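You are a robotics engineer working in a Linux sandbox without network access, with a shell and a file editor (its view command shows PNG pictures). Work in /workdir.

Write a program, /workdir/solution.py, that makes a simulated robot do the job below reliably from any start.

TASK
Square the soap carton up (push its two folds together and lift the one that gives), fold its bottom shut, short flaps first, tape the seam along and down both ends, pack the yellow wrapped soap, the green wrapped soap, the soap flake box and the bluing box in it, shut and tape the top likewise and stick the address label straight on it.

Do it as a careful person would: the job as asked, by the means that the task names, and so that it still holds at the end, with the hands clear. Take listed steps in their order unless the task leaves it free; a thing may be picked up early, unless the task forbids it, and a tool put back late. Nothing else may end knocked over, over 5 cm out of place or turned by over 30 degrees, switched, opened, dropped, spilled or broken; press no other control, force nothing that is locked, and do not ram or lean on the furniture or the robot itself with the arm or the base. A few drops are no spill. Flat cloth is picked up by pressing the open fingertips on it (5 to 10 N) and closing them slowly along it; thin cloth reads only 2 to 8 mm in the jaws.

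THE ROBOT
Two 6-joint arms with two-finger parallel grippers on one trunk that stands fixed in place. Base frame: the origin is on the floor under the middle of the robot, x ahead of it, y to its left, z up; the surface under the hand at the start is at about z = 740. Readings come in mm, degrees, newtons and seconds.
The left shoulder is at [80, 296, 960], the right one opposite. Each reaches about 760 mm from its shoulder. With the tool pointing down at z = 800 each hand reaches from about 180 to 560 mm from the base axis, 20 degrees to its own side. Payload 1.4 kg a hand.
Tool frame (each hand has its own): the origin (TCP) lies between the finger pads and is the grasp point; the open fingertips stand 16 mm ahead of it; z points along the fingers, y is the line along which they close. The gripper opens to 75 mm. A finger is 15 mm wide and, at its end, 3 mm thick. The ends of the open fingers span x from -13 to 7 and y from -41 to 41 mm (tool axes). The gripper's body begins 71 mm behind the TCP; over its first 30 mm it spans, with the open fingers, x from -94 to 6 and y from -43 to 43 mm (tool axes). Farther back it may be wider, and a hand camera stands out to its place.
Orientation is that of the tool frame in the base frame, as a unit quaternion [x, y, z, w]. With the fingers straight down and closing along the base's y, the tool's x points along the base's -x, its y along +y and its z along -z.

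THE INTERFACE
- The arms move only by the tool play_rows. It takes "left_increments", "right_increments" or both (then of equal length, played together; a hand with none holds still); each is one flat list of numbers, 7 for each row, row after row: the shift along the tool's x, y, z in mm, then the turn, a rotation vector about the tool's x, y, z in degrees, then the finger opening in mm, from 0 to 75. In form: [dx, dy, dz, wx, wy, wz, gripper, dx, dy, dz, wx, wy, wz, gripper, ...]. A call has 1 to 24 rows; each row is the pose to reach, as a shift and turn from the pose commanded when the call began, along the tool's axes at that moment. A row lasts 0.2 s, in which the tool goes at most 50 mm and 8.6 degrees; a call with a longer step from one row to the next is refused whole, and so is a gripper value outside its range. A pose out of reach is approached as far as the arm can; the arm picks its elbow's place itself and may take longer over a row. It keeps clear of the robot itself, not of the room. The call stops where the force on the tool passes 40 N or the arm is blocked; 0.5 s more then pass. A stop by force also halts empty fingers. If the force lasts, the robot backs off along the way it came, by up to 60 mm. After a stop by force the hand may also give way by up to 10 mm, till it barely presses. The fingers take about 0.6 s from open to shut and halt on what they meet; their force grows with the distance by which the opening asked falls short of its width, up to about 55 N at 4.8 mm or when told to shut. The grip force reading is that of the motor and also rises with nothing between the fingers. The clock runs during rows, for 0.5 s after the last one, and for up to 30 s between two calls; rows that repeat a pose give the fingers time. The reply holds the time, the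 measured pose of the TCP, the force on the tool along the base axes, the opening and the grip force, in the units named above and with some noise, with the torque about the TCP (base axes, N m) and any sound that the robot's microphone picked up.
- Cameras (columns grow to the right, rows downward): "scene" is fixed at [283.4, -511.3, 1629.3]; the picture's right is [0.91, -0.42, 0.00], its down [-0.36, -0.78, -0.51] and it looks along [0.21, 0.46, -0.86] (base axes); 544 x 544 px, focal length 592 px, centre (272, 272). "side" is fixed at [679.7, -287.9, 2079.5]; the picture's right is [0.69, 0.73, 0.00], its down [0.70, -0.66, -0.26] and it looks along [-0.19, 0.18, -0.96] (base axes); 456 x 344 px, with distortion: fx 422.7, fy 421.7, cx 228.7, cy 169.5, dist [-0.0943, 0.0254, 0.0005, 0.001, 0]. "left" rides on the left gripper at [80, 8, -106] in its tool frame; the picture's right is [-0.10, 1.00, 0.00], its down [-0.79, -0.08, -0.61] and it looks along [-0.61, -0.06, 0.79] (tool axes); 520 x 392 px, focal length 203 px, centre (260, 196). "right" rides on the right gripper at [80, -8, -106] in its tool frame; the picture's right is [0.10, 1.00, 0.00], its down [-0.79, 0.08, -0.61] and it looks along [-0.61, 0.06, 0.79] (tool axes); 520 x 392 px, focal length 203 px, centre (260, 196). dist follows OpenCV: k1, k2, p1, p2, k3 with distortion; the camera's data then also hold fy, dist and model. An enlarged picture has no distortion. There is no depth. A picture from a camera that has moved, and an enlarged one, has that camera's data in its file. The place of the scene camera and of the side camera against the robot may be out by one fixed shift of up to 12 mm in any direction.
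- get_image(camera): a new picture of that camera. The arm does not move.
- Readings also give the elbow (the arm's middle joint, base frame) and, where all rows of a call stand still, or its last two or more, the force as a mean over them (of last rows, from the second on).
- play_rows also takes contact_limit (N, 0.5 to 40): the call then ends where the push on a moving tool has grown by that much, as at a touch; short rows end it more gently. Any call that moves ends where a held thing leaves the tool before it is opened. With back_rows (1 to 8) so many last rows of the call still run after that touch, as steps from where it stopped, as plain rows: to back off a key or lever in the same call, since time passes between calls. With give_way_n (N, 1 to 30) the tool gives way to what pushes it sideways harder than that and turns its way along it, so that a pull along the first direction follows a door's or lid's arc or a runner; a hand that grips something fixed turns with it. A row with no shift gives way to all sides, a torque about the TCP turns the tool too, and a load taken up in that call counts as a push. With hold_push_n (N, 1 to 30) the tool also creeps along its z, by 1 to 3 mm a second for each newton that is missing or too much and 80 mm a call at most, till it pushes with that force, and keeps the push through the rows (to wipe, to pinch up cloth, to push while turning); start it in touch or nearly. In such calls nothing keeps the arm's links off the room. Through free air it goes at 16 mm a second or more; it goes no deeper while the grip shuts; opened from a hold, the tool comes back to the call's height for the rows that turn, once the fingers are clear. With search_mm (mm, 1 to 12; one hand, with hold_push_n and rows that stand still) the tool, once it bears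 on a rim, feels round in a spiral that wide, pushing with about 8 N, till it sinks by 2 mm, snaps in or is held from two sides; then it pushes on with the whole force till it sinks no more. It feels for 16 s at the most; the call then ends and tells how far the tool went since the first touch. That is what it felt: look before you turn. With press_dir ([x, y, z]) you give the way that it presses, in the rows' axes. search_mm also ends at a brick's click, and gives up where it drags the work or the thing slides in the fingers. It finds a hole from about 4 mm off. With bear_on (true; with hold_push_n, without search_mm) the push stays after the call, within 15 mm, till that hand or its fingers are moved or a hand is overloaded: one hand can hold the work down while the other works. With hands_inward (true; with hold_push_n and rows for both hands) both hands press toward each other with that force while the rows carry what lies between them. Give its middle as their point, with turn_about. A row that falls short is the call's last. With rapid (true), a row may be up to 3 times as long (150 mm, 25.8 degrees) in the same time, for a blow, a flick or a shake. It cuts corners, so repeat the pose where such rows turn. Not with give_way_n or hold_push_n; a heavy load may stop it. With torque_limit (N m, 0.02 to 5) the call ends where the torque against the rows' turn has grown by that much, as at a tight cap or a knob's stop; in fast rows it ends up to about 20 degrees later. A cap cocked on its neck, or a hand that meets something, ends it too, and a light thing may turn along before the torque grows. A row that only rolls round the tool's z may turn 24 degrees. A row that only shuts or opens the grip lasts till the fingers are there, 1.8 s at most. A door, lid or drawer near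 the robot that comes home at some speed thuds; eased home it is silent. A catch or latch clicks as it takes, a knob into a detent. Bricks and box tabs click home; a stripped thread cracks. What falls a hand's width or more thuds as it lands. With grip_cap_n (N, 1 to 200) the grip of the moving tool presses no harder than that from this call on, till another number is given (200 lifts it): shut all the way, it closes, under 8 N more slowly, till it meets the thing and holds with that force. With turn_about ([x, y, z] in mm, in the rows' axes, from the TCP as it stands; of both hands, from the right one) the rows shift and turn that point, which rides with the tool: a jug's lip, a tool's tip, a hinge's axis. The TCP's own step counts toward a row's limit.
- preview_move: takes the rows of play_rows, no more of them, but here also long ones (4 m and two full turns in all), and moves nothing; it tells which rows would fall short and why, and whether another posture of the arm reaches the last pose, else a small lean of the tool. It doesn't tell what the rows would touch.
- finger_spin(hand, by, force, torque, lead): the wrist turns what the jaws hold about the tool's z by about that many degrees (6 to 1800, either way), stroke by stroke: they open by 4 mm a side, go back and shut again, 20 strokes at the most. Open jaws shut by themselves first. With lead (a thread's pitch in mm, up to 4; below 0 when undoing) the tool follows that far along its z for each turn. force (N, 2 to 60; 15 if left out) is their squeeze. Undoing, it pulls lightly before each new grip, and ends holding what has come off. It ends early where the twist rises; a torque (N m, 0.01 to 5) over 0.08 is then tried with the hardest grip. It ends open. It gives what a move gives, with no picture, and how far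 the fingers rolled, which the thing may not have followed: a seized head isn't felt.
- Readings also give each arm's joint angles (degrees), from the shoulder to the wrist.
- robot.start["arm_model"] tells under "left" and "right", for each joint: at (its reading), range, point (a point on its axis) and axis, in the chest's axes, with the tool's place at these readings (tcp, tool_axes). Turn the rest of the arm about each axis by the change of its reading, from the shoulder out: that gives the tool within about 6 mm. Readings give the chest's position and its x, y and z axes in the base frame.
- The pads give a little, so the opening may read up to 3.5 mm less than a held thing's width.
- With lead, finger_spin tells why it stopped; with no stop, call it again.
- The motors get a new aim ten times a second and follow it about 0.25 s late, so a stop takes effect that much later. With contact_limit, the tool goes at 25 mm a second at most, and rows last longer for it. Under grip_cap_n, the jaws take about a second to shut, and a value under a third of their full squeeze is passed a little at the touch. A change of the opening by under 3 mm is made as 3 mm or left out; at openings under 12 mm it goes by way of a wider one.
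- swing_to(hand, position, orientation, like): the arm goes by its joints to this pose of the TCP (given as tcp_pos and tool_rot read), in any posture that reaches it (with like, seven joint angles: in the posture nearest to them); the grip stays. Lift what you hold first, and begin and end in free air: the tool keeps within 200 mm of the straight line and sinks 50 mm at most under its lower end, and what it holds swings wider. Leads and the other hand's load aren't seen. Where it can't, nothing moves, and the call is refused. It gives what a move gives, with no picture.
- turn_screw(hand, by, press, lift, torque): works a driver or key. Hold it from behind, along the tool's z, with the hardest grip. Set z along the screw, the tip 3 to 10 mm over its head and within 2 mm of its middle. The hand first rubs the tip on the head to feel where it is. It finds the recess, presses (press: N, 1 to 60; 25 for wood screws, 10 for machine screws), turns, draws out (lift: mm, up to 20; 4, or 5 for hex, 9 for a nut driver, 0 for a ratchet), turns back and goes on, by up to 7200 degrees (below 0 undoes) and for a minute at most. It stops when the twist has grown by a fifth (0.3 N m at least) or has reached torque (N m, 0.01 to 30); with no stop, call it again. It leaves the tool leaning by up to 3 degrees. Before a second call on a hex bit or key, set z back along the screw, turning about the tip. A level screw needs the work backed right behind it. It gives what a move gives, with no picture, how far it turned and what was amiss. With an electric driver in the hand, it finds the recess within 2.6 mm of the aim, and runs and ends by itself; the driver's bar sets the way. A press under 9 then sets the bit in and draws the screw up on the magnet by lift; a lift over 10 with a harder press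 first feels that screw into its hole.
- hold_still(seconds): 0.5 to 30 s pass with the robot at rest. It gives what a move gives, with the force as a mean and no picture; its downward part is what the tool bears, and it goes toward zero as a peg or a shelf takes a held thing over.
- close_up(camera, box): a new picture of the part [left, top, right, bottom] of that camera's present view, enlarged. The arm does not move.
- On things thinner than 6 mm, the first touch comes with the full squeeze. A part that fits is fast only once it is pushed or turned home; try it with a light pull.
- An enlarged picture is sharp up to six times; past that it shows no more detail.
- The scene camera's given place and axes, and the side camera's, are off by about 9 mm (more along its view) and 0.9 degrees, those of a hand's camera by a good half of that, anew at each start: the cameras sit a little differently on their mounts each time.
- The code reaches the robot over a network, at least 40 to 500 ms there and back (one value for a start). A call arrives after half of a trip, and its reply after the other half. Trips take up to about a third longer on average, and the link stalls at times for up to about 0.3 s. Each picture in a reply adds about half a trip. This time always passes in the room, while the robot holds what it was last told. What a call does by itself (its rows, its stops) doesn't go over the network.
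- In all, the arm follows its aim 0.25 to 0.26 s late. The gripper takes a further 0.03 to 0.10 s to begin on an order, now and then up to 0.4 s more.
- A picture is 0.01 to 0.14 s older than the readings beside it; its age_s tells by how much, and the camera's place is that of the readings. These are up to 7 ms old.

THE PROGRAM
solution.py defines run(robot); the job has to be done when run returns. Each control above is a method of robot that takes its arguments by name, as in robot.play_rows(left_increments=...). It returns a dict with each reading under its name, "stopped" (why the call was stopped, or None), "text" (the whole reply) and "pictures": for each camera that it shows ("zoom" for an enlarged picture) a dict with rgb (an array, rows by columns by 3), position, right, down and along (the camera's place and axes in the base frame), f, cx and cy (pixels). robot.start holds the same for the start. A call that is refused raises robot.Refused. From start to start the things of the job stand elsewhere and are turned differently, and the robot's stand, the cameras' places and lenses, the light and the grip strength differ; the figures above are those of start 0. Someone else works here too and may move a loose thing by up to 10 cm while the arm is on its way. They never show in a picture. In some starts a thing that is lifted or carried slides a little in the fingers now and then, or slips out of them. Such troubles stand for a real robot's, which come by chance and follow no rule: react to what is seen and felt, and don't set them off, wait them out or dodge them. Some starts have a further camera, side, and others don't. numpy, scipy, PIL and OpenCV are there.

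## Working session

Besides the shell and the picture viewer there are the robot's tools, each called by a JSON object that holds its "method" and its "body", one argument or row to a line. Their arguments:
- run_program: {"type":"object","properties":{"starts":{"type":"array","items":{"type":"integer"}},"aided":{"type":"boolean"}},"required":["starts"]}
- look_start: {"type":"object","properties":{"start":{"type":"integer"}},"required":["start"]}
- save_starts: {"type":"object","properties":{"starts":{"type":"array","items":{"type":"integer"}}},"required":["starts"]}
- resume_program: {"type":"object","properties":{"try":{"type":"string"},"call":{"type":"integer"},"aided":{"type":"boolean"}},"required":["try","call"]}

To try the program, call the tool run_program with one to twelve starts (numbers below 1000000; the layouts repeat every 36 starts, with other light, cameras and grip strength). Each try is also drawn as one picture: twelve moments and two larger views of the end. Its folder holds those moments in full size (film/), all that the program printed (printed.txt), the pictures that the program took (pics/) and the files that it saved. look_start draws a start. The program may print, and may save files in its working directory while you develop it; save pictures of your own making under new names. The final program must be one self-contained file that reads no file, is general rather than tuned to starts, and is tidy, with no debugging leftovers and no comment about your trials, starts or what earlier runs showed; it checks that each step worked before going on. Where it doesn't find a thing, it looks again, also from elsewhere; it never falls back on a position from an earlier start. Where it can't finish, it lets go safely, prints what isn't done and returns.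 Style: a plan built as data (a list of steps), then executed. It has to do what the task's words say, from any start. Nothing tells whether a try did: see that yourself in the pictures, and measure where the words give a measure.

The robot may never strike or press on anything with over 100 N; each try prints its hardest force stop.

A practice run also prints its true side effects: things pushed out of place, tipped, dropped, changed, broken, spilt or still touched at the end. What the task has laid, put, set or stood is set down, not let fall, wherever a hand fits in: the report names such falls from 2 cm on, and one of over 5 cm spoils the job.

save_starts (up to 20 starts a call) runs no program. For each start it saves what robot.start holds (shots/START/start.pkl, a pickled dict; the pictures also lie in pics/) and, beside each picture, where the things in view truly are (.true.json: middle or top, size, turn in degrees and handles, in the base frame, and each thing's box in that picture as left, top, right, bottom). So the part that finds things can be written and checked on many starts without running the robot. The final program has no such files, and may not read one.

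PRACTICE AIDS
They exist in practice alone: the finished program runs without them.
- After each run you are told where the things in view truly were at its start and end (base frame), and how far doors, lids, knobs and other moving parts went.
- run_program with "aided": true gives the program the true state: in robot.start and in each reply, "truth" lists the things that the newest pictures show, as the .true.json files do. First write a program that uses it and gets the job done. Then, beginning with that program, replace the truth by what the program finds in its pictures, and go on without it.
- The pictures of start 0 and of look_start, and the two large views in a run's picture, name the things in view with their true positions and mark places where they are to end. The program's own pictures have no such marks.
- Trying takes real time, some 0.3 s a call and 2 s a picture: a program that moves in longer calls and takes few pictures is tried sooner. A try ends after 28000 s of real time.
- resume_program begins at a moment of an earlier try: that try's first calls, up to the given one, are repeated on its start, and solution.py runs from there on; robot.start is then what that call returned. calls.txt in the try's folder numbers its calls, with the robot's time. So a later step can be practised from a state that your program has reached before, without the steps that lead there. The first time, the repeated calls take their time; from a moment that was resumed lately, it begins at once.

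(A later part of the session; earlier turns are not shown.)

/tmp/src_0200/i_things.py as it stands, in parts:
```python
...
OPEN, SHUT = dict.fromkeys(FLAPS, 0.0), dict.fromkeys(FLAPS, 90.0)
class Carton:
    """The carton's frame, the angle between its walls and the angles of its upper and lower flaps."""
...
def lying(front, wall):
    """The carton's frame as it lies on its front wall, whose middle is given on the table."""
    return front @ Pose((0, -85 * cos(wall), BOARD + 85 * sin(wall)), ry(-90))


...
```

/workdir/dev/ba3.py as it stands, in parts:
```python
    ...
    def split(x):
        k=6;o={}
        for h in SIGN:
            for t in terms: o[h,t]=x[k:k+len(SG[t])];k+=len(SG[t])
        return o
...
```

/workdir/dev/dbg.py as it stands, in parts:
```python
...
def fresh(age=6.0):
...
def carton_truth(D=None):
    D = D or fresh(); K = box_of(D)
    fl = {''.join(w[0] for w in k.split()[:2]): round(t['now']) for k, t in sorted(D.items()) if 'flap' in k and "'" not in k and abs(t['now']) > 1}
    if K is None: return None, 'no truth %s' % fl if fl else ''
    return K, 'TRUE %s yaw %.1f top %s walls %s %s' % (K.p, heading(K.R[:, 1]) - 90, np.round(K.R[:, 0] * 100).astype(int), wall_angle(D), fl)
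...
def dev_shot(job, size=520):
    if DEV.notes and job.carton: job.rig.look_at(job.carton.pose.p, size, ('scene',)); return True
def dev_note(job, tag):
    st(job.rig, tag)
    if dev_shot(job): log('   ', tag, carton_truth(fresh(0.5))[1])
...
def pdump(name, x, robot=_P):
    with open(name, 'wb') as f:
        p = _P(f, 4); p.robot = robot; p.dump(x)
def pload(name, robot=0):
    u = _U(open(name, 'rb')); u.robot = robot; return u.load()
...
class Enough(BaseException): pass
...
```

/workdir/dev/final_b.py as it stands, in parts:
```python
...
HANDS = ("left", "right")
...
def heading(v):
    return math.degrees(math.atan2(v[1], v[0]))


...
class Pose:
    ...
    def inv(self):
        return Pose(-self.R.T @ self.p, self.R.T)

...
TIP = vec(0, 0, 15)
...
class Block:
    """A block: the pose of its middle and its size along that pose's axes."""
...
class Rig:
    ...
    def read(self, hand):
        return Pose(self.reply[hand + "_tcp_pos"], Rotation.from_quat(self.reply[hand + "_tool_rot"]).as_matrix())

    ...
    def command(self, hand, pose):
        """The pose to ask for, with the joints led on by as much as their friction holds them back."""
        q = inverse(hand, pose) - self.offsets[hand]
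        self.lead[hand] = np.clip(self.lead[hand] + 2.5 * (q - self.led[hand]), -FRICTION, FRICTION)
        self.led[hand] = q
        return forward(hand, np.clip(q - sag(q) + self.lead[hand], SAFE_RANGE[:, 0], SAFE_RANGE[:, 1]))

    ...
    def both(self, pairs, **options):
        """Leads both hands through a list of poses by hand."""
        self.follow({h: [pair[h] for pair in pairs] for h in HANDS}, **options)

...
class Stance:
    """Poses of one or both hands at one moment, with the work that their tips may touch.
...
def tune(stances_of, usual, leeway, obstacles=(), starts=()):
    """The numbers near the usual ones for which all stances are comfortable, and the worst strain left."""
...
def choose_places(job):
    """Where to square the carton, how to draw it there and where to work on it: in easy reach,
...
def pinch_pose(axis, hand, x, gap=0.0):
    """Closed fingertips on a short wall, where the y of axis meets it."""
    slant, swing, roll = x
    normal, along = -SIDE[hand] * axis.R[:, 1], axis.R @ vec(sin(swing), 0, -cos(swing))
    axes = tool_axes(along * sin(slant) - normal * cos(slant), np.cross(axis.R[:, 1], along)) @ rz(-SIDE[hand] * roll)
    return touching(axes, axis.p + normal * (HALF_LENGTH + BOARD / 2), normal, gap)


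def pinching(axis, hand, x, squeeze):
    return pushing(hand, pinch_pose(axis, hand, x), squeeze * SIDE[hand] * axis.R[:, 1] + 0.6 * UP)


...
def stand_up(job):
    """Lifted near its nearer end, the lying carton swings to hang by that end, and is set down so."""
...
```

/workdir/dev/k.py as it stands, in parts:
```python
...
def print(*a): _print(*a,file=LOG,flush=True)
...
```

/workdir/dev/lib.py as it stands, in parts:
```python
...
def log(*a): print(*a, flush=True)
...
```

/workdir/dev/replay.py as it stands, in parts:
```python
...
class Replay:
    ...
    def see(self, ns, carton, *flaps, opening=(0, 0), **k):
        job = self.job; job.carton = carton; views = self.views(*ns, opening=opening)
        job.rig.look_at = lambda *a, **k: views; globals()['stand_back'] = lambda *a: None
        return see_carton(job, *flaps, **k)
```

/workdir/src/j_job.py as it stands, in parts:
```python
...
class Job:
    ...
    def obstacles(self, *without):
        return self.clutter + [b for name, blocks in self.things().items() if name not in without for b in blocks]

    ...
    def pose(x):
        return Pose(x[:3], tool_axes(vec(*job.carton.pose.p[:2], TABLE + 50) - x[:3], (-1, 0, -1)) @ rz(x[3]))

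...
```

View /workdir/dev/t.png

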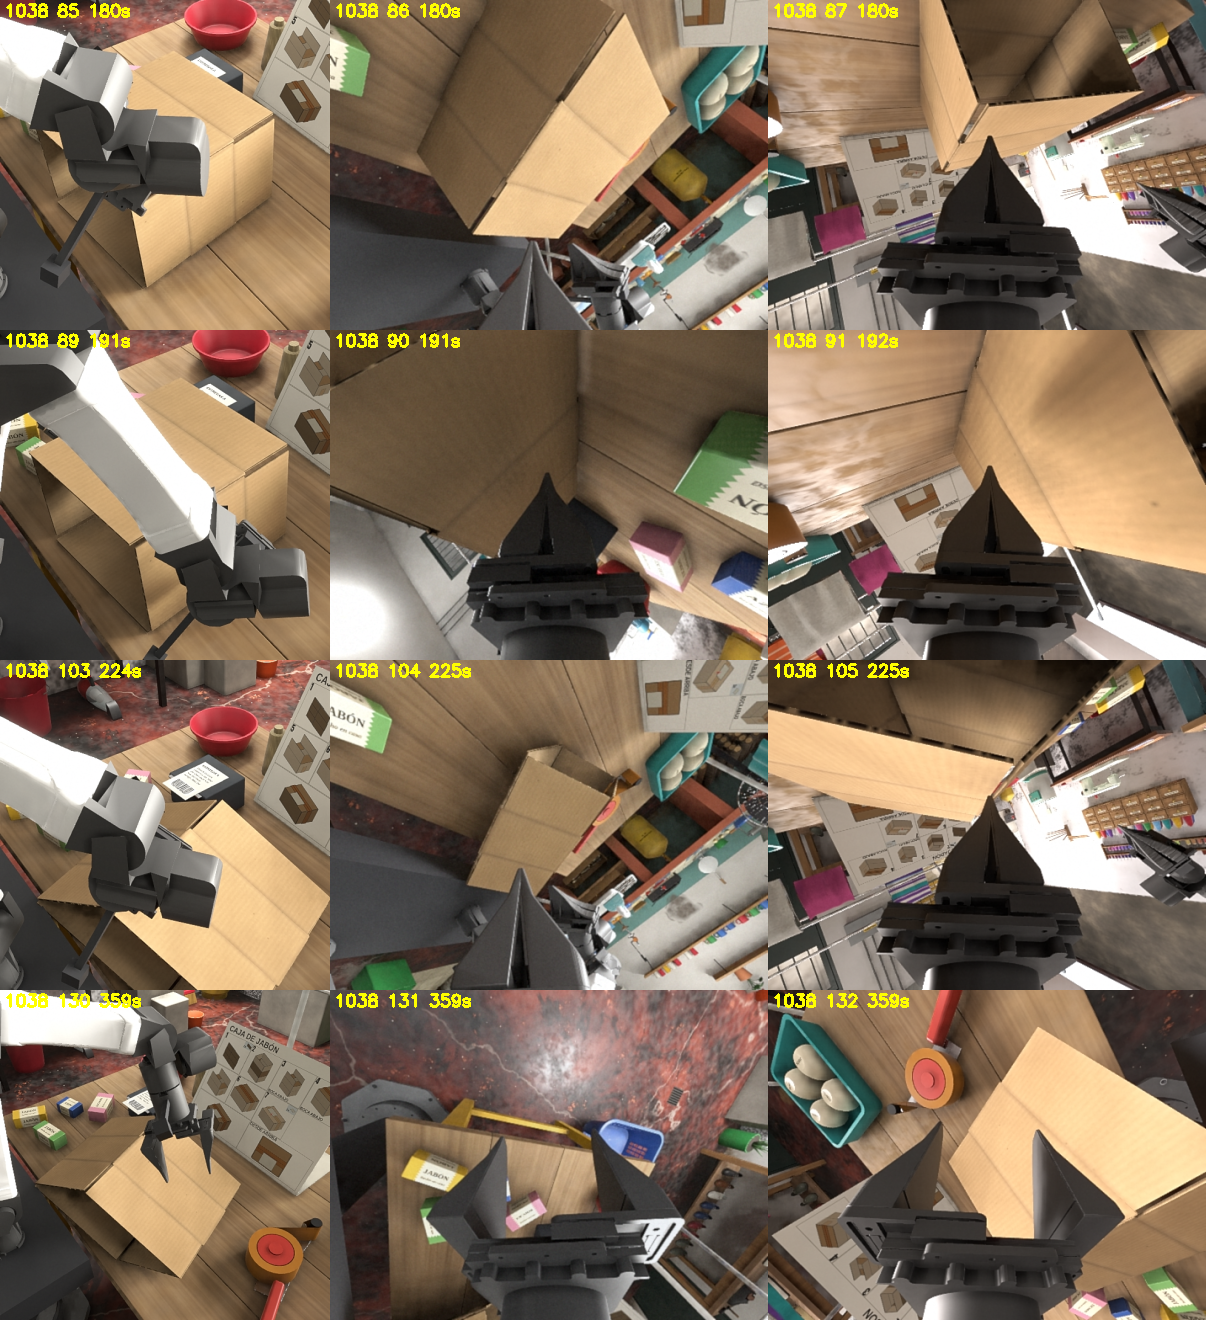

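```bash
cd /workdir; export OMP_NUM_THREADS=1 OPENBLAS_NUM_THREADS=1; cat > dev/r6.py <<'EOF'
exec(open('/workdir/dev/replay.py').read())
R = Replay('083_start1038'); job = R.job; choose_places(job); job.goods = {}
print(R.see((85, 86, 87), Carton(lying(job.square_at, 88), 88), reach=32, swing=8), job.carton.pose.p, job.carton.wall, heading(job.carton.pose.R[:, 1]) - 90)
print(R.see((89, 90, 91), job.carton), job.carton.pose.p, job.carton.wall, heading(job.carton.pose.R[:, 1]) - 90)
pdump('/workdir/dev/rp_x.pkl', job, R)
EOF
python3 dev/r6.py; cat > dev/opt_flip.py <<'EOF'
FIRST = 1
def carry(job, stages_of, result):
    rig, squeeze = job.rig, 6.4 if result.lower == SHUT else 4.8
    stages, leans = stages_of(job.carton.pose), {}
    axes = [axis for stage in stages for axis in stage]
    keys = [(axes[0], 25), (axes[-1], 25), (axes[0], 0)] + [(stage[-1], 0) for stage in stages]
    for hand in HANDS:
        def stances(x):
            at_walls = [Stance({hand: pinch_pose(axis, hand, x, gap)}, [Block(axis, (330, 247, 330))]) for axis, gap in keys]
            return at_walls + [Stance({hand: pinching(axis, hand, x, 0.8 * squeeze)}, commanded=True) for axis, _ in keys[2:]]
        leans[hand] = tune(stances, (52, 40, -18), (8, 25, 4), job.obstacles("carton"))[0]
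        log('  pinch', hand, leans[hand], round(DEV.strain, 1))
    for axis in stages[FIRST - 1][-2:]:
        for h in HANDS:
            rig.aim[h] = pinching(axis, h, leans[h], squeeze); rig.told[h] = rig.command(h, rig.aim[h])
    def tips(tag, axis):
        log(tag, *[axis.inv()(rig.pose(h)(TIP)) for h in HANDS]); dev_note(job, tag)
        K = carton_truth(fresh(0.5))[0]
        if K: log('    in work', job.work.inv()(K.p), 'tips in box', *[K.inv()(rig.pose(h)(TIP)) for h in HANDS])
    tips('resumed', axis)
    for stage in stages[FIRST:]:
        rig.both([{h: pinching(axis, h, leans[h], squeeze) for h in HANDS} for axis in stage], step=9, spin=3, rest=6)
        tips('stage', stage[-1])
    rig.both([{h: pinch_pose(stages[-1][-1], h, leans[h], 25) for h in HANDS}], step=12, rest=1)
    tips('apart', stages[-1][-1])
    raise Enough()
def _run(robot):
    robot = Spy(robot); job = pload('/workdir/dev/rp_x.pkl', robot); rig = job.rig; rig.reply = robot.start; Stance.offsets = rig.offsets
    rig.__dict__.pop('look_at', None)
    for h in HANDS: rig.grip[h] = 0.0
    dev_shot(job, 900); log(carton_truth(fresh(0.5))[1])
    stand_up(job)
EOF
./mk dev/opt_flip.py; sed -n 1,125p src/i_things.py
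```

```text
calibrated {'left': 1407, 'right': 1483, 'scene': 216} 0.2051574561596987
places [ 370. -230.  740.] 4.0 route 3 work [ 396. -195.  740.] cost 19.5 6.9
17.13991401967215 [ 376.  -220.7  828.4] 92.5 5.4430056330002685
0.0 [ 376.  -220.7  828.4] 92.5 5.4430056330002685
07:06:10

# ---------------------------------------------------------------- the things of the job

GOODS = {"yellow wrapped soap": ("yellow", vec(95, 44, 38)), "green wrapped soap": ("green", vec(95, 44, 38)),
         "soap flake box": ("pink", vec(100, 52, 38)), "bluing box": ("blue", vec(70, 46, 32))}
LABEL, LABEL_LEVEL, FEEDER = vec(114, 76, 0), TABLE + 75, Block(Pose((25.5, 0, -37.5)), (118, 120, 75))
GUN_LEVEL = TABLE + 29


def good_model(colour, size):
    model, (x, y, z) = Model([Block(Pose(), size)], 9), size / 2
    model.add_spots(colour, 1.5, (5 - x, x - 5), (-0.6 * y, 0, 0.6 * y), [z])
    model.add_spots(colour, 1.5, (-x, x), (-0.5 * y, 0.5 * y), (-0.3 * z, 0.4 * z))
    model.add_spots(colour, 1.5, (5 - x, x - 5), (-y, y), (-0.3 * z, 0.4 * z))
    model.add_spots(colour, -1.5, (-x - 8, x + 8), (-0.6 * y, 0.6 * y), [-z])
    model.add_spots(colour, -1.5, (5 - x, x - 5), (-y - 8, y + 8), [-z])
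    model.add_spots(colour, -1.0, [0], (-0.6 * y, 0, 0.6 * y), [z])
    return model


def label_model():
    """Its x runs from the end that juts out toward the feeder."""
    sheet = Block(Pose((0, 0, 0.2)), LABEL)
    model = Model([Block(Pose((30, 0, -37.5)), (106, 117, 75)), sheet], 12)
    model.add_spots("white", 1.0, np.linspace(-50, 50, 8), (-33, 33), [0.2])
    model.add_spots("dark", 1.0, np.linspace(-15, 75, 7), (-49, 49), [0.2])
    model.add_spots("dark", 1.0, [71], np.linspace(-35, 35, 5), [0.2])
    return model


def gun_model():
    """Its origin is the middle of the roll."""
    handle = Block(Pose(vec(-232, HANDLE_Y, 2.5) - ROLL), (129, 20, 27))
    model = Model([handle] + [Block(Pose(R=rz(a)), (92, 53, 48)) for a in (0, 60, 120)], 10, [handle])
    for centre, radius in ((25 * UP, 54), (25 * UP, 37.5), (25 * UP - ROLL, ROLLER)):
        model.add_circle(centre, radius)
    model.add_spots("red", 1.5, np.linspace(-183, -70, 9), [HANDLE_Y - ROLL[1]], [16])
    model.add_spots("red", 1.0, np.linspace(-183, -70, 5), HANDLE_Y - ROLL[1] + vec(-10, 10), [2])
    model.add_spots("red", 1.0, (-20, 0, 20), (-20, 0, 20), [26])
    model.add_spots("dark", 1.5, -ROLL[0] + vec(-4, 4), -ROLL[1] + vec(-4, 4), [25])
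    for a in range(0, 360, 30):
        model.add_spots("orange", 1.0, [46 * cos(a)], [46 * sin(a)], [25])
    return model


def wall_frames(wall):
    """For each wall, its middle with x pointing out of it; wall is the angle between near and left wall."""
    across, normal = vec(85 * sin(wall) + BOARD / 2, -85 * cos(wall), 0), vec(cos(wall), sin(wall), 0)
    side = vec(0, 120, 0) + BOARD / 2 * normal
    return {"far": Pose(across), "near": Pose(-across, rz(180)),
            "left": Pose(side, rz(wall)), "right": Pose(-side, rz(wall + 180))}


def flap_block(wall, flap, angle, end=1):
    hinge, width = (LONG_HINGE, 233) if FLAPS[flap][0] else (SHORT_HINGE, 163)
    frame = wall_frames(wall)[flap] @ Pose((0, 0, end * hinge), ry(-end * angle))
    return Block(frame @ Pose((0, 0, end * FLAP / 2)), (BOARD, width, FLAP))


OPEN, SHUT = dict.fromkeys(FLAPS, 0.0), dict.fromkeys(FLAPS, 90.0)


class Carton:
    """The carton's frame, the angle between its walls and the angles of its upper and lower flaps."""

    def __init__(self, pose, wall=90.0, upper=OPEN, lower=OPEN):
        self.pose, self.wall, self.upper, self.lower = pose, wall, dict(upper), dict(lower)

    def panels(self):
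        walls = [Block(frame, (BOARD, 240, 2 * LONG_HINGE) if FLAPS[f][0] else (BOARD, 170, 2 * SHORT_HINGE))
                 for f, frame in wall_frames(self.wall).items()]
        return walls + [flap_block(self.wall, f, angles[f], end)
                        for end, angles in ((1, self.upper), (-1, self.lower)) for f in FLAPS]

    def blocks(self):
        return [panel.moved(self.pose) for panel in self.panels()]

    def model(self):
        """The creases of flaps that stand in line with their walls are faint, and count less; a shut seam may be taped."""
        model = Model(self.panels(), 24)
        if self.upper == SHUT:
            model.marks[(np.abs(model.marks[:, 0]) < 3) & (model.marks[:, 2] > SHORT_HINGE), 7] = 0.15
            for x in (-24, 24):
                model.add_line(vec(x, -120, LONG_HINGE + BOARD / 2), vec(x, 120, LONG_HINGE + BOARD / 2))
        for flap, frame in wall_frames(self.wall).items():
            out, _, up = frame.inv()(model.marks[:, :3]).T
            for end, angles in ((1, self.upper), (-1, self.lower)):
                on_hinge = np.hypot(out, end * up - (LONG_HINGE if FLAPS[flap][0] else SHORT_HINGE)) < 3
                model.marks[on_hinge & (abs(angles[flap]) < 20), 7] = 0.3
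        return model

    def flap_model(self, flap, angle):
        """The carton with one upper flap set to an angle, and only that flap outlined."""
        panels = Carton(self.pose, self.wall, {**self.upper, flap: angle}, self.lower).panels()
        return Model(panels, 12, [flap_block(self.wall, flap, angle)])

    def sheared(self, wall):
        """The open carton about the same middle, with another angle between its walls."""
        rise = 85 * (sin(wall) - sin(self.wall)) * self.lies()
        return Carton(self.pose.shifted(rise * UP), wall)

    def squared(self):
        """The frame that the standing carton will have once its short flaps have made it square."""
        return self.pose @ Pose(R=rz((self.wall - 90) / 2))

    def lies(self):
        return self.pose.R[2, 2] < 0.5

    def front(self):
        """While it lies on its front wall: the middle of that wall on the table, x toward the top flaps."""
        return self.pose @ lying(Pose(), self.wall).inv()


def lying(front, wall):
    """The carton's frame as it lies on its front wall, whose middle is given on the table."""
    return front @ Pose((0, -85 * cos(wall), BOARD + 85 * sin(wall)), ry(-90))


def standing(x, y, yaw, upright):
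    """The carton's frame as it stands on its shut bottom, or else upside down on its open top flaps."""
    return Pose((x, y, TABLE + LONG_HINGE + (BOARD / 2 if upright else FLAP)), rz(yaw))


class Table:
    """The table top: its near and left edges, and what stands along its back, from views of it."""Traceback (most recent call last):
  File "/workdir/dev/r6.py", line 5, in <module>
    pdump('/workdir/dev/rp_x.pkl', job, R)
    ~~~~~^^^^^^^^^^^^^^^^^^^^^^^^^^^^^^^^^
  File "/workdir/dev/dbg.py", line 127, in pdump
    p = _P(f, 4); p.robot = robot; p.dump(x)
                                   ~~~~~~^^^
AttributeError: Can't get local object 'Replay.see.<locals>.<lambda>'
```

```bash
cd /workdir; export OMP_NUM_THREADS=1 OPENBLAS_NUM_THREADS=1; sed -i 's/^pdump/del job.rig.look_at; pdump/' dev/r6.py; python3 dev/r6.py; sed -n 125,215p src/i_things.py; sed -n 150,306p src/k_goods.py
```

```text
places [ 370. -230.  740.] 4.0 route 3 work [ 396. -195.  740.] cost 19.5 6.9
17.13991401967215 [ 376.  -220.7  828.4] 92.5 5.4430056330002685
0.0 [ 376.  -220.7  828.4] 92.5 5.4430056330002685
    """The table top: its near and left edges, and what stands along its back, from views of it."""

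    def __init__(self, views):
        grid = level_grid(np.arange(120, 900, 5.0), np.arange(-760, 620, 5.0), TABLE)
        xs, ys = grid[:, 0, 0], grid[0, :, 1]
        wood = mosaic(views, "wood", grid)
        across = np.median(wood[:, (ys > -560) & (ys < 200)], axis=1)
        self.near = xs[np.cumsum(across - 0.4)[xs < 450].argmin()] + 2.5
        along = np.percentile(wood[(xs > self.near + 10) & (xs < self.near + 330)], 70, axis=0)
        self.left = ys[np.cumsum(along - 0.4).argmax()] + 2.5

    def holds(self, points, margin=0.0):
        x, y = points[..., 0], points[..., 1]
        return (x > self.near + margin) & (x < self.near + 600) & (y < self.left - margin) & (y > self.left - 1200)

    def grid(self, z, start=-10, step=5.0):
        return level_grid(self.near + np.arange(start, 580, step), self.left + np.arange(-1200, 0, step), z)

    def clutter(self, views, known):
        """Tall blocks for whatever stands at the back of the table and is none of the known blocks."""
        grid = self.grid(TABLE, 400, 8.0)
        taken = mosaic(views, "wood", grid, [Block(b.pose, b.size + 20) for b in known], True) > 0.6
        spots = grid[cv2.erode(taken.astype(np.uint8), np.ones((3, 3))) > 0]
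        spots = spots[clearances(np.column_stack([spots, 0 * spots[:, 0]]), known) > 35]
        blocks = []
        for y in np.arange(self.left - 40, self.left - 1200, -80):
            front = np.min(spots[np.abs(spots[:, 1] - y) < 50, 0] - 8, initial=self.near + 560)
            blocks.append(Block(Pose((front + 150, y, TABLE + 170)), (300, 80, 340)))
        return blocks


def peaks(image, grid, size, count):
    """The places of the highest peaks of a mosaic, smoothed over about this size."""
    cells = size / np.linalg.norm(grid[0, 1] - grid[0, 0])
    image, found = cv2.GaussianBlur(image, (0, 0), cells / 3), []
    for _ in range(count):
        column, row = cv2.minMaxLoc(image)[3]
        if not found or image[row, column] > 0.15 * found[0][0]:
            found.append((image[row, column], grid[row, column]))
        cv2.circle(image, (column, row), int(1.2 * cells), 0, -1)
    return [place for _, place in found]


def best_fit(views, model, guesses, size, reach, swing, screens=()):
    """The best pose near any of the guesses, and how well it matches."""
    fits = []
    for guess in guesses:
        sight = Sight(views, guess.p, size / 2 + reach + 15, screens)
        pose = sight.fit(model, guess, reach, swing)
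        fits.append((pose, sight.match(model, pose)))
        if fits[-1][1] > 0.62:
            break
    return max(fits, key=lambda fit: fit[1])


def fit_good(views, name, places, reach, others, screens=()):
    """The block of one of the goods, lying flat or else on its side near one of these places (on what bears it),
    but not where one of the others is; and how well it matches."""
    colour, (length, width, height) = GOODS[name]
    fits = [(None, 0.0)]
    for size, place in itertools.product((vec(length, width, height), vec(length, height, width)), places):
        pose, match = best_fit(views, good_model(colour, size), [place.shifted(size[2] / 2 * UP)], 110, reach, 90, screens)
        if all(math.dist(pose.p, other.pose.p) > 22 for other in others):
            fits.append((Block(pose, size), match))
        if fits[-1][1] > 0.62:
            break
    return max(fits, key=lambda fit: fit[1])


def find_good(views, table, name, others=()):
    grid = table.grid(TABLE + GOODS[name][1][2])
    places = peaks(mosaic(views, GOODS[name][0], grid) * (grid[..., 1] > -620), grid, 90, 4)
    return fit_good(views, name, [Pose((*p[:2], TABLE)) for p in places], 48, others)


def find_label(views, table):
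    grid = table.grid(LABEL_LEVEL)
    likely = mosaic(views, "white", grid) * cv2.GaussianBlur(mosaic(views, "dark", grid), (0, 0), 8)
    return best_fit(views, label_model(), [Pose(p) for p in peaks(likely, grid, 90, 4)], 200, 40, 60)


def find_gun(views, table):
    grid = table.grid(GUN_LEVEL + 25)
    likely = mosaic(views, "red", grid) * cv2.GaussianBlur(mosaic(views, "orange", grid), (0, 0), 7)
    pose, match = best_fit(views, gun_model(), [Pose(p - 25 * UP) for p in peaks(likely, grid, 70, 4)], 380, 40, 90)
    return pose @ Pose(-ROLL), match


def find_flat(views, table):
    middle = lying(Pose((table.near + 210, table.left - 540, TABLE)), 2)
    return best_fit(views, Carton(middle, 2).model(), [middle], 500, 150, 36)
    lag = (rig.aim[hand].p - rig.pose(hand).p) * (1, 1, 0)
    if place is not job.goods[name]:
        lower(pose.shifted(lag + 19 * UP), 10, 12, 2)
        st(rig, 'above')  # DEV
    lower(pose.shifted(lag - 2 * UP), 36, 12, 2)
    st(rig, 'put')  # DEV
    rig.set_grip(hand, min(round(rig.opening(hand) + wide), 75), rest=3, grip_cap_n=200)
    job.let_be(hand, place)
    rig.go(hand, rig.aim[hand].shifted(50 * UP), step=15)
    rig.go(hand, pose.shifted(max(height, 75) * UP), step=30, rest=1)


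def coming_obstacles(job, name):
    """All that is in the way of one of the goods now, or will be once the carton stands."""
    return job.obstacles(name) + (at_work(job, SHUT).blocks() if job.carton.lies() else [])


def slide_plan(job, name):
    """A hand, its pose on top of one of the goods and a free, straight shift after which the left hand
    can take that more easily; None if there is no such shift."""
    good, obstacles = job.goods[name], job.obstacles(name)
    later, room = coming_obstacles(job, name), min(clearances(good.dots(), obstacles).min() - 1, 9)
    options, best = [], (awkwardness("left", good, later) - 1.5, None)
    for way in (vec(cos(a), sin(a), 0) for a in range(0, 360, 15)):
        ends = []
        for distance in range(15, 181, 15):
            moved = good.moved(Pose(distance * way))
            if clearances(moved.dots(), obstacles).min() < room or not job.table.holds(moved.corners(), 10).all():
                break
            ends.append((awkwardness("left", moved, later) + distance / 50, distance * way))
        options += sorted(ends, key=lambda end: end[0])[:1]
    for (cost, shift), hand in itertools.product(sorted(options, key=lambda option: option[0])[:8], HANDS):
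        outward, across = heading(good.pose.p - arm_base(hand)), good.pose.R[:, 1]
        spot = good.pose.p + good.size[2] / 2 * UP - (good.size[1] / 2 - 11) * (unit(shift) @ across) * across

        def press(x):
            return touching(rz(outward + x[0]) @ rx(x[1]) @ ry(limited(x[2], 28)) @ DOWN, spot, UP)

        def stances(x):
            return [Stance({hand: press(x).shifted(share * shift + gap * UP)}, [good.moved(Pose(share * shift))])
                    for share, gap in ((0, 0), (0, 35), (0.5, 0), (1, 0), (1, 35))]

        if cost < best[0]:
            x, left = tune(stances, (0, 0, -15), (40, 14, 14), obstacles, [(75, -55, -15), (-75, 55, -15)])
            if left < FEASIBLE and cost + left / 2 < best[0]:
                best = cost + left / 2, (hand, press(x), shift)
                log('   slide', name[:6], hand, shift, x, round(cost, 1), round(left, 1))  # DEV
    return best[1]


def slide(rig, hand, press, shift):
    """Presses with the very tip, which grips, and draws it along until it is there or slips off; gives how far it came."""
    rig.go(hand, press.shifted(14 * UP), step=15, rest=1)
    rig.settle(hand, press.shifted(14 * UP), within=3, tries=2)
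    rig.go(hand, press, pushing(hand, press, -4.5 * UP), step=8, rest=1)
    st(rig, 'on top')  # DEV
    for share in np.linspace(0, 1, 2 + int(np.linalg.norm(shift) / 24))[1:]:
        rig.go(hand, pushing(hand, press.shifted(share * shift), 2 * unit(shift) - 4.5 * UP), step=10, rest=2 * int(share))
        if rig.pose(hand)(TIP)[2] < press(TIP)[2] - 14:
            break
    st(rig, 'slid')  # DEV
    at = press.shifted((rig.pose(hand)(TIP) - press(TIP)) * (1, 1, 0))
    rig.go(hand, at, at.shifted(45 * UP), step=12, rest=2)
    return at.p - press.p


def loosen(job, name):
    """Slides one of the goods under a fingertip until it is easy to take; gives the strain that is left."""
    for attempt in range(6):
        strained = PickPlan(job, name, "left").strain
        plan = strained > EASY and attempt < 5 and slide_plan(job, name)
        if not plan:
            return strained
        (hand, press, shift), before = plan, job.goods[name]
        job.travel({hand: press.shifted(35 * UP)}, {hand: 0}, rest=3)
        if still_there(job, name, hand):
            shift = slide(job.rig, hand, press.shifted(job.goods[name].pose.p - before.pose.p), shift)
            job.goods[name] = job.goods[name].moved(Pose(shift))
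            still_there(job, name, hand)


def hand_over_spot(job):
    return vec(max(job.table.near + 62, 310), job.work.p[1] + 255, TABLE)


def free_spot(job, name, grasp, for_right):
    """The free place on the table nearest to the hand-over spot where the left hand can set the good down:
    one from which the right hand can pack it, or else one outside the working zone. None if there is none."""
    size, obstacles = job.goods[name].size, coming_obstacles(job, name)
    for margin, bearable, step in ((28, EASY, 15.0), (16, EASY, 15.0), (10, FEASIBLE, 15.0), (6, FEASIBLE, 7.0)):
        grid = job.table.grid(TABLE + size[2] / 2, 25, step).reshape(-1, 3)
        far = np.linalg.norm(grid - hand_over_spot(job), axis=1)
        grid = grid[np.argsort(far)[:(far < (140 if for_right else 430)).sum()]]
        zone = [] if for_right else job.zone if margin > 20 else job.zone[:-1]
        blocks, best = obstacles + [Block(b.pose, b.size + 24 - 2 * margin) for b in zone], (bearable, None)
        for place in grid[clearances(np.column_stack([grid, np.full(len(grid), size[1] / 2)]), blocks) > margin][:400]:
            for good in (Block(Pose(place, rz(yaw)), size) for yaw in range(0, 360, 20 if step > 10 else 10)):
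                if job.rig.room("left", good.pose @ grasp) < 3:
                    continue
                if clearances(good.dots(), blocks).min() < margin or not job.table.holds(good.corners(), min(margin - 6, 8)).all():
                    continue
                strained = worst(grasp_stances("left", good, grasp), obstacles)
                if for_right and strained < best[0]:
                    strained = max(strained, awkwardness("right", good, obstacles))
                best = min(best, (strained, good), key=lambda option: option[0])
            if best[0] < 2:
                break
        if best[1]:
            log('   spot', name[:6], margin, best[1].pose.p, round(best[0], 1))  # DEV
            return best[1]


def shift_good(job, name, for_right):
    loosen(job, name)
    if not free_spot(job, name, PickPlan(job, name, "left").grasp, for_right):
        raise Trouble(f"no free place for the {name}")
    pick(job, name, "left")
    put(job, "left", free_spot(job, name, job.holding["left"][1], for_right) or job.goods[name], LIFT, 22)


def hand_over(job, name):
    """The left hand brings it within the right hand's reach, and first clears a place for that if need be."""
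    others = sorted(set(job.goods) - {name}, key=lambda other: -math.dist(job.goods[other].pose.p, hand_over_spot(job)))
    loosen(job, name)
    while others and not free_spot(job, name, PickPlan(job, name, "left").grasp, True):
        shift_good(job, others.pop(), False)
    shift_good(job, name, True)


def in_carton(job, name):
    return (np.abs(job.carton.pose.inv()(job.goods[name].pose.p)[:2]) < (HALF_WIDTH, HALF_LENGTH)).all()


def lies_packed(job, name):
    """Whether it lies in the carton already: about in its place, or where the hand cannot mend that."""
    good, slot = job.goods[name].pose, slot_of(job, name).pose
    in_place = math.dist(good.p, slot.p) < 16 and abs(good.R[:, 0] @ slot.R[:, 0]) > cos(12)
    return in_carton(job, name) and (in_place or PickPlan(job, name, "right", True).strain > FEASIBLE + 5)


def pack(job, name):
    """The right hand lays it in the carton."""
    def over_slot():
        slot = slot_of(job, name)
        return {"right": (tipped(slot, lean) @ job.holding["right"][1]).shifted(over_flaps(slot) * UP)}, slot

    if not lies_packed(job, name):
        if not in_carton(job, name) and PickPlan(job, name, "right", True).strain > EASY:
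            hand_over(job, name)
        see_carton(job)
        lean = pick(job, name, "right", True).packing_lean
        slot = approach(job, over_slot, {})
        put(job, "right", slot, over_flaps(slot), 9, lean)
        if not see_close(job, good_model(GOODS[name][0], slot.size), slot.pose, 110, "right"):
            job.lost[name] = "right"
            raise Trouble(f"the {name} is not to be seen in its place")
    job.packed[name] = job.goods.pop(name)
```

{"method": "resume_program", "body": {
  "try": "083_start1038",
  "call": 96,
  "aided": true
}}

```text
start 1038: the program ran to its end; ended at 219 s after 8 calls; force stops 0; side effects: soap carton front bottom is still touched; picture: runs/084_start1038/film.png
truly, at the start (base frame, mm): wrapped soap middle [278.0, -85.0, 759.0], turned -43.0 degrees; soap carton inside top [431.0, -264.0, 828.0], turned -78.0 degrees; wrapped soap middle [295.0, 50.0, 759.0], turned -78.0 degrees; soap flake box middle [429.0, -65.0, 759.0], turned 13.0 degrees; bluing box middle [405.0, 139.0, 756.0], turned 107.0 degrees; address label middle [564.0, -49.0, 815.0], turned -87.0 degrees; soap carton left bottom flap middle [379.0, -240.0, 749.0], turned to 0.0 degrees (shut 90.0, open 0.0); soap carton front bottom flap middle [383.0, -275.0, 742.0], turned to 0.0 degrees (shut 90.0, open 0.0); soap carton left wall middle [467.0, -221.0, 749.0], turned to 2.0 degrees (shut 90.0, open 0.0); soap carton back bottom flap middle [419.0, -441.0, 752.0], turned to 0.0 degrees (shut 90.0, open 0.0); soap carton left top flap middle [555.0, -202.0, 749.0], turned to 0.0 degrees (shut 90.0, open 0.0); soap carton right bottom flap middle [430.0, -474.0, 745.0], turned to -0.0 degrees (shut 90.0, open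 0.0); soap carton back wall middle [510.0, -421.0, 752.0], turned to 178.0 degrees (shut 90.0, open 0.0); soap carton front top flap middle [566.0, -235.0, 742.0], turned to 0.0 degrees (shut 90.0, open 0.0); soap carton back top flap middle [602.0, -401.0, 752.0], turned to 0.0 degrees (shut 90.0, open 0.0); label feeder middle [590.0, -47.0, 777.0], turned -87.0 degrees
truly, at the end (base frame, mm): soap carton middle [307.0, -254.0, 801.0], turned -57.0 degrees; wrapped soap middle [286.0, 166.0, 759.0], turned -20.0 degrees; soap carton inside top [305.0, -272.0, 897.0], turned -57.0 degrees; wrapped soap middle [295.0, 50.0, 759.0], turned -78.0 degrees; soap flake box middle [481.0, 73.0, 759.0], turned 40.0 degrees; bluing box middle [405.0, 139.0, 756.0], turned 107.0 degrees; address label middle [564.0, -49.0, 815.0], turned -87.0 degrees; soap carton left top flap middle [344.0, -101.0, 867.0], turned to 0.2 degrees (shut 90.0, open 0.0); soap carton left wall middle [275.0, -150.0, 898.0], turned to 86.9 degrees (shut 90.0, open 0.0); soap carton right wall middle [407.0, -352.0, 864.0], turned to 86.9 degrees (shut 90.0, open 0.0); soap carton right top flap middle [475.0, -303.0, 833.0], turned to 0.0 degrees (shut 90.0, open 0.0); soap carton back wall middle [375.0, -248.0, 961.0], turned to 93.1 degrees (shut 90.0, open 0.0); soap carton back top flap middle [447.0, -196.0, 930.0], turned to -1.0 degrees (shut 90.0, open 0.0); soap carton right bottom flap middle [339.0, -402.0, 895.0], turned to 0.0 degrees (shut 90.0, open 0.0); soap carton left bottom flap middle [207.0, -200.0, 929.0], turned to 0.0 degrees (shut 90.0, open 0.0); soap carton back bottom flap middle [304.0, -300.0, 993.0], turned to 0.0 degrees (shut 90.0, open 0.0)
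truly, parts that move: soap carton left bottom flap turns from 90 (shut) to 0 (open) degrees: 0 at the start, 0 to 0 on the way, 0 at the end; soap carton front bottom flap turns from 90 (shut) to 0 (open) degrees: 0 at the start, 0 to 0.1 on the way, 0.1 at the end; soap carton left wall turns from 90 (shut) to 0 (open) degrees: 2 at the start, 2 to 135 on the way, 86.9 at the end; soap carton back bottom flap turns from 90 (shut) to 0 (open) degrees: 0 at the start, 0 to 0 on the way, 0 at the end; soap carton left top flap turns from 90 (shut) to 0 (open) degrees: 0 at the start, 0 to 0.2 on the way, 0.2 at the end; soap carton right bottom flap turns from 90 (shut) to 0 (open) degrees: -0 at the start, -0 to -0 on the way, 0 at the end; soap carton back wall turns from 90 (shut) to 0 (open) degrees: 178 at the start, 45 to 178 on the way, 93.1 at the end; soap carton front top flap turns from 90 (shut) to 0 (open) degrees: 0 at the start, 0 to 0.6 on the way, 0.6 at the end
dev: stopped
```

```bash
cd /workdir; cat runs/084_start1038/log.txt | cut -c1-230; python3 - <<'EOF'
import cv2, glob, numpy as np
fs = sorted(glob.glob('/workdir/runs/084_start1038/pics/*.png'), key=lambda f:int(f.split('/')[-1].split('_')[0]))[-5:]
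cv2.imwrite('/workdir/dev/t.png', np.hstack([cv2.resize(cv2.imread(f), (330, 330)) for f in fs[1:]]))
EOF
```

```text
TRUE [ 434.  -218.8  921. ] yaw 4.5 top [ 43   3 -90] walls 91.5 {}
  pinch left [ 48.7  30.6 -17.8] 0.0
  pinch right [ 58.4  50.6 -14.7] 2.5
resumed [  4.9 124.7   4.2] [   4.3 -125.     4.5]
  resumed l t=206 p [396.1 -83.5 963.7] err [  3.   18.7 -19.2] [4.5 1.8 2.4] F [-3.8  6.3 -1.4] op 0.0 room 60
  resumed r t=206 p [ 416.8 -350.3  962.5] err [  9.9 -20.6  -3.9] [-5.1 -2.2 -1.9] F [-2.7 -3.  -0.9] op 0.0 room 28
    resumed TRUE [ 434.  -218.8  921. ] yaw 4.5 top [ 43   3 -90] walls 91.5 {}
    in work [ 17.5 -41.3 181. ] tips in box [-39.5 127.8  -4.6] [ -37.4 -121.9   -1.6]
stage [  2.8 126.9  -0.6] [   3.5 -123.5    5. ]
  stage l t=213 p [324.9 -77.7 959.1] err [-11.5  19.  -29.7] [ 6.7  3.  -0.4] F [-1.1  3.2 -2.2] op 0.0 room 29
  stage r t=213 p [ 476.1 -299.3  963.2] err [ 14.  -16.1  -5.3] [-4.5 -4.7  0. ] F [-1.8 -1.3 -2.3] op 0.0 room 8
    stage TRUE [ 420.8 -182.   916. ] yaw 34.7 top [ 29  17 -94] walls 89.7 {}
    in work [ 27.7  -3.5 176. ] tips in box [-39.4 129.4  -0.5] [ -37.6 -121.     1.2]
stage [  3.1 118.9  16.8] [   4.4 -131.3    6.7]
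  stage l t=217 p [315.6 -93.5 935.5] err [ -7.5  14.2 -14.1] [ 4.6  1.4 -0.3] F [-2.5  5.6  4.4] op 0.0 room 26
  stage r t=217 p [ 467.  -314.9  924.4] err [ 19.5 -21.7  -2.8] [-5.  -6.9 -0. ] F [ 6.2 -6.1  2.3] op 0.0 room 15
    stage TRUE [ 416.  -195.5  895.5] yaw 34.9 top [ 38  27 -88] walls 84.5 {}
    in work [ 16.1 -11.9 155.5] tips in box [-35.2 130.9  -1.9] [ -26.5 -119.3   -4.7]
apart [  4.7 153.4  -1.2] [   3.3 -151.     5.1]
  apart l t=219 p [297.4 -64.8 918. ] err [-0.5  2.3 -2.1] [ 0.6 -0.1  0.1] F [ 1.5 -2.3 -0.4] op 0.0 room 27
  apart r t=219 p [ 477.7 -331.8  922.8] err [0.4 0.3 2.7] [-0.5 -0.5  0.6] F [-4.1  2.6 -0.5] op 0.0 room 12
    apart TRUE [ 341. -251.  881.] yaw 33.0 top [ 76  55 -34] walls 87.0 {}
    in work [-77.2 -14.3 141. ] tips in box [ 65.4 172.5  27.5] [  57.5 -128.    76.4]
```

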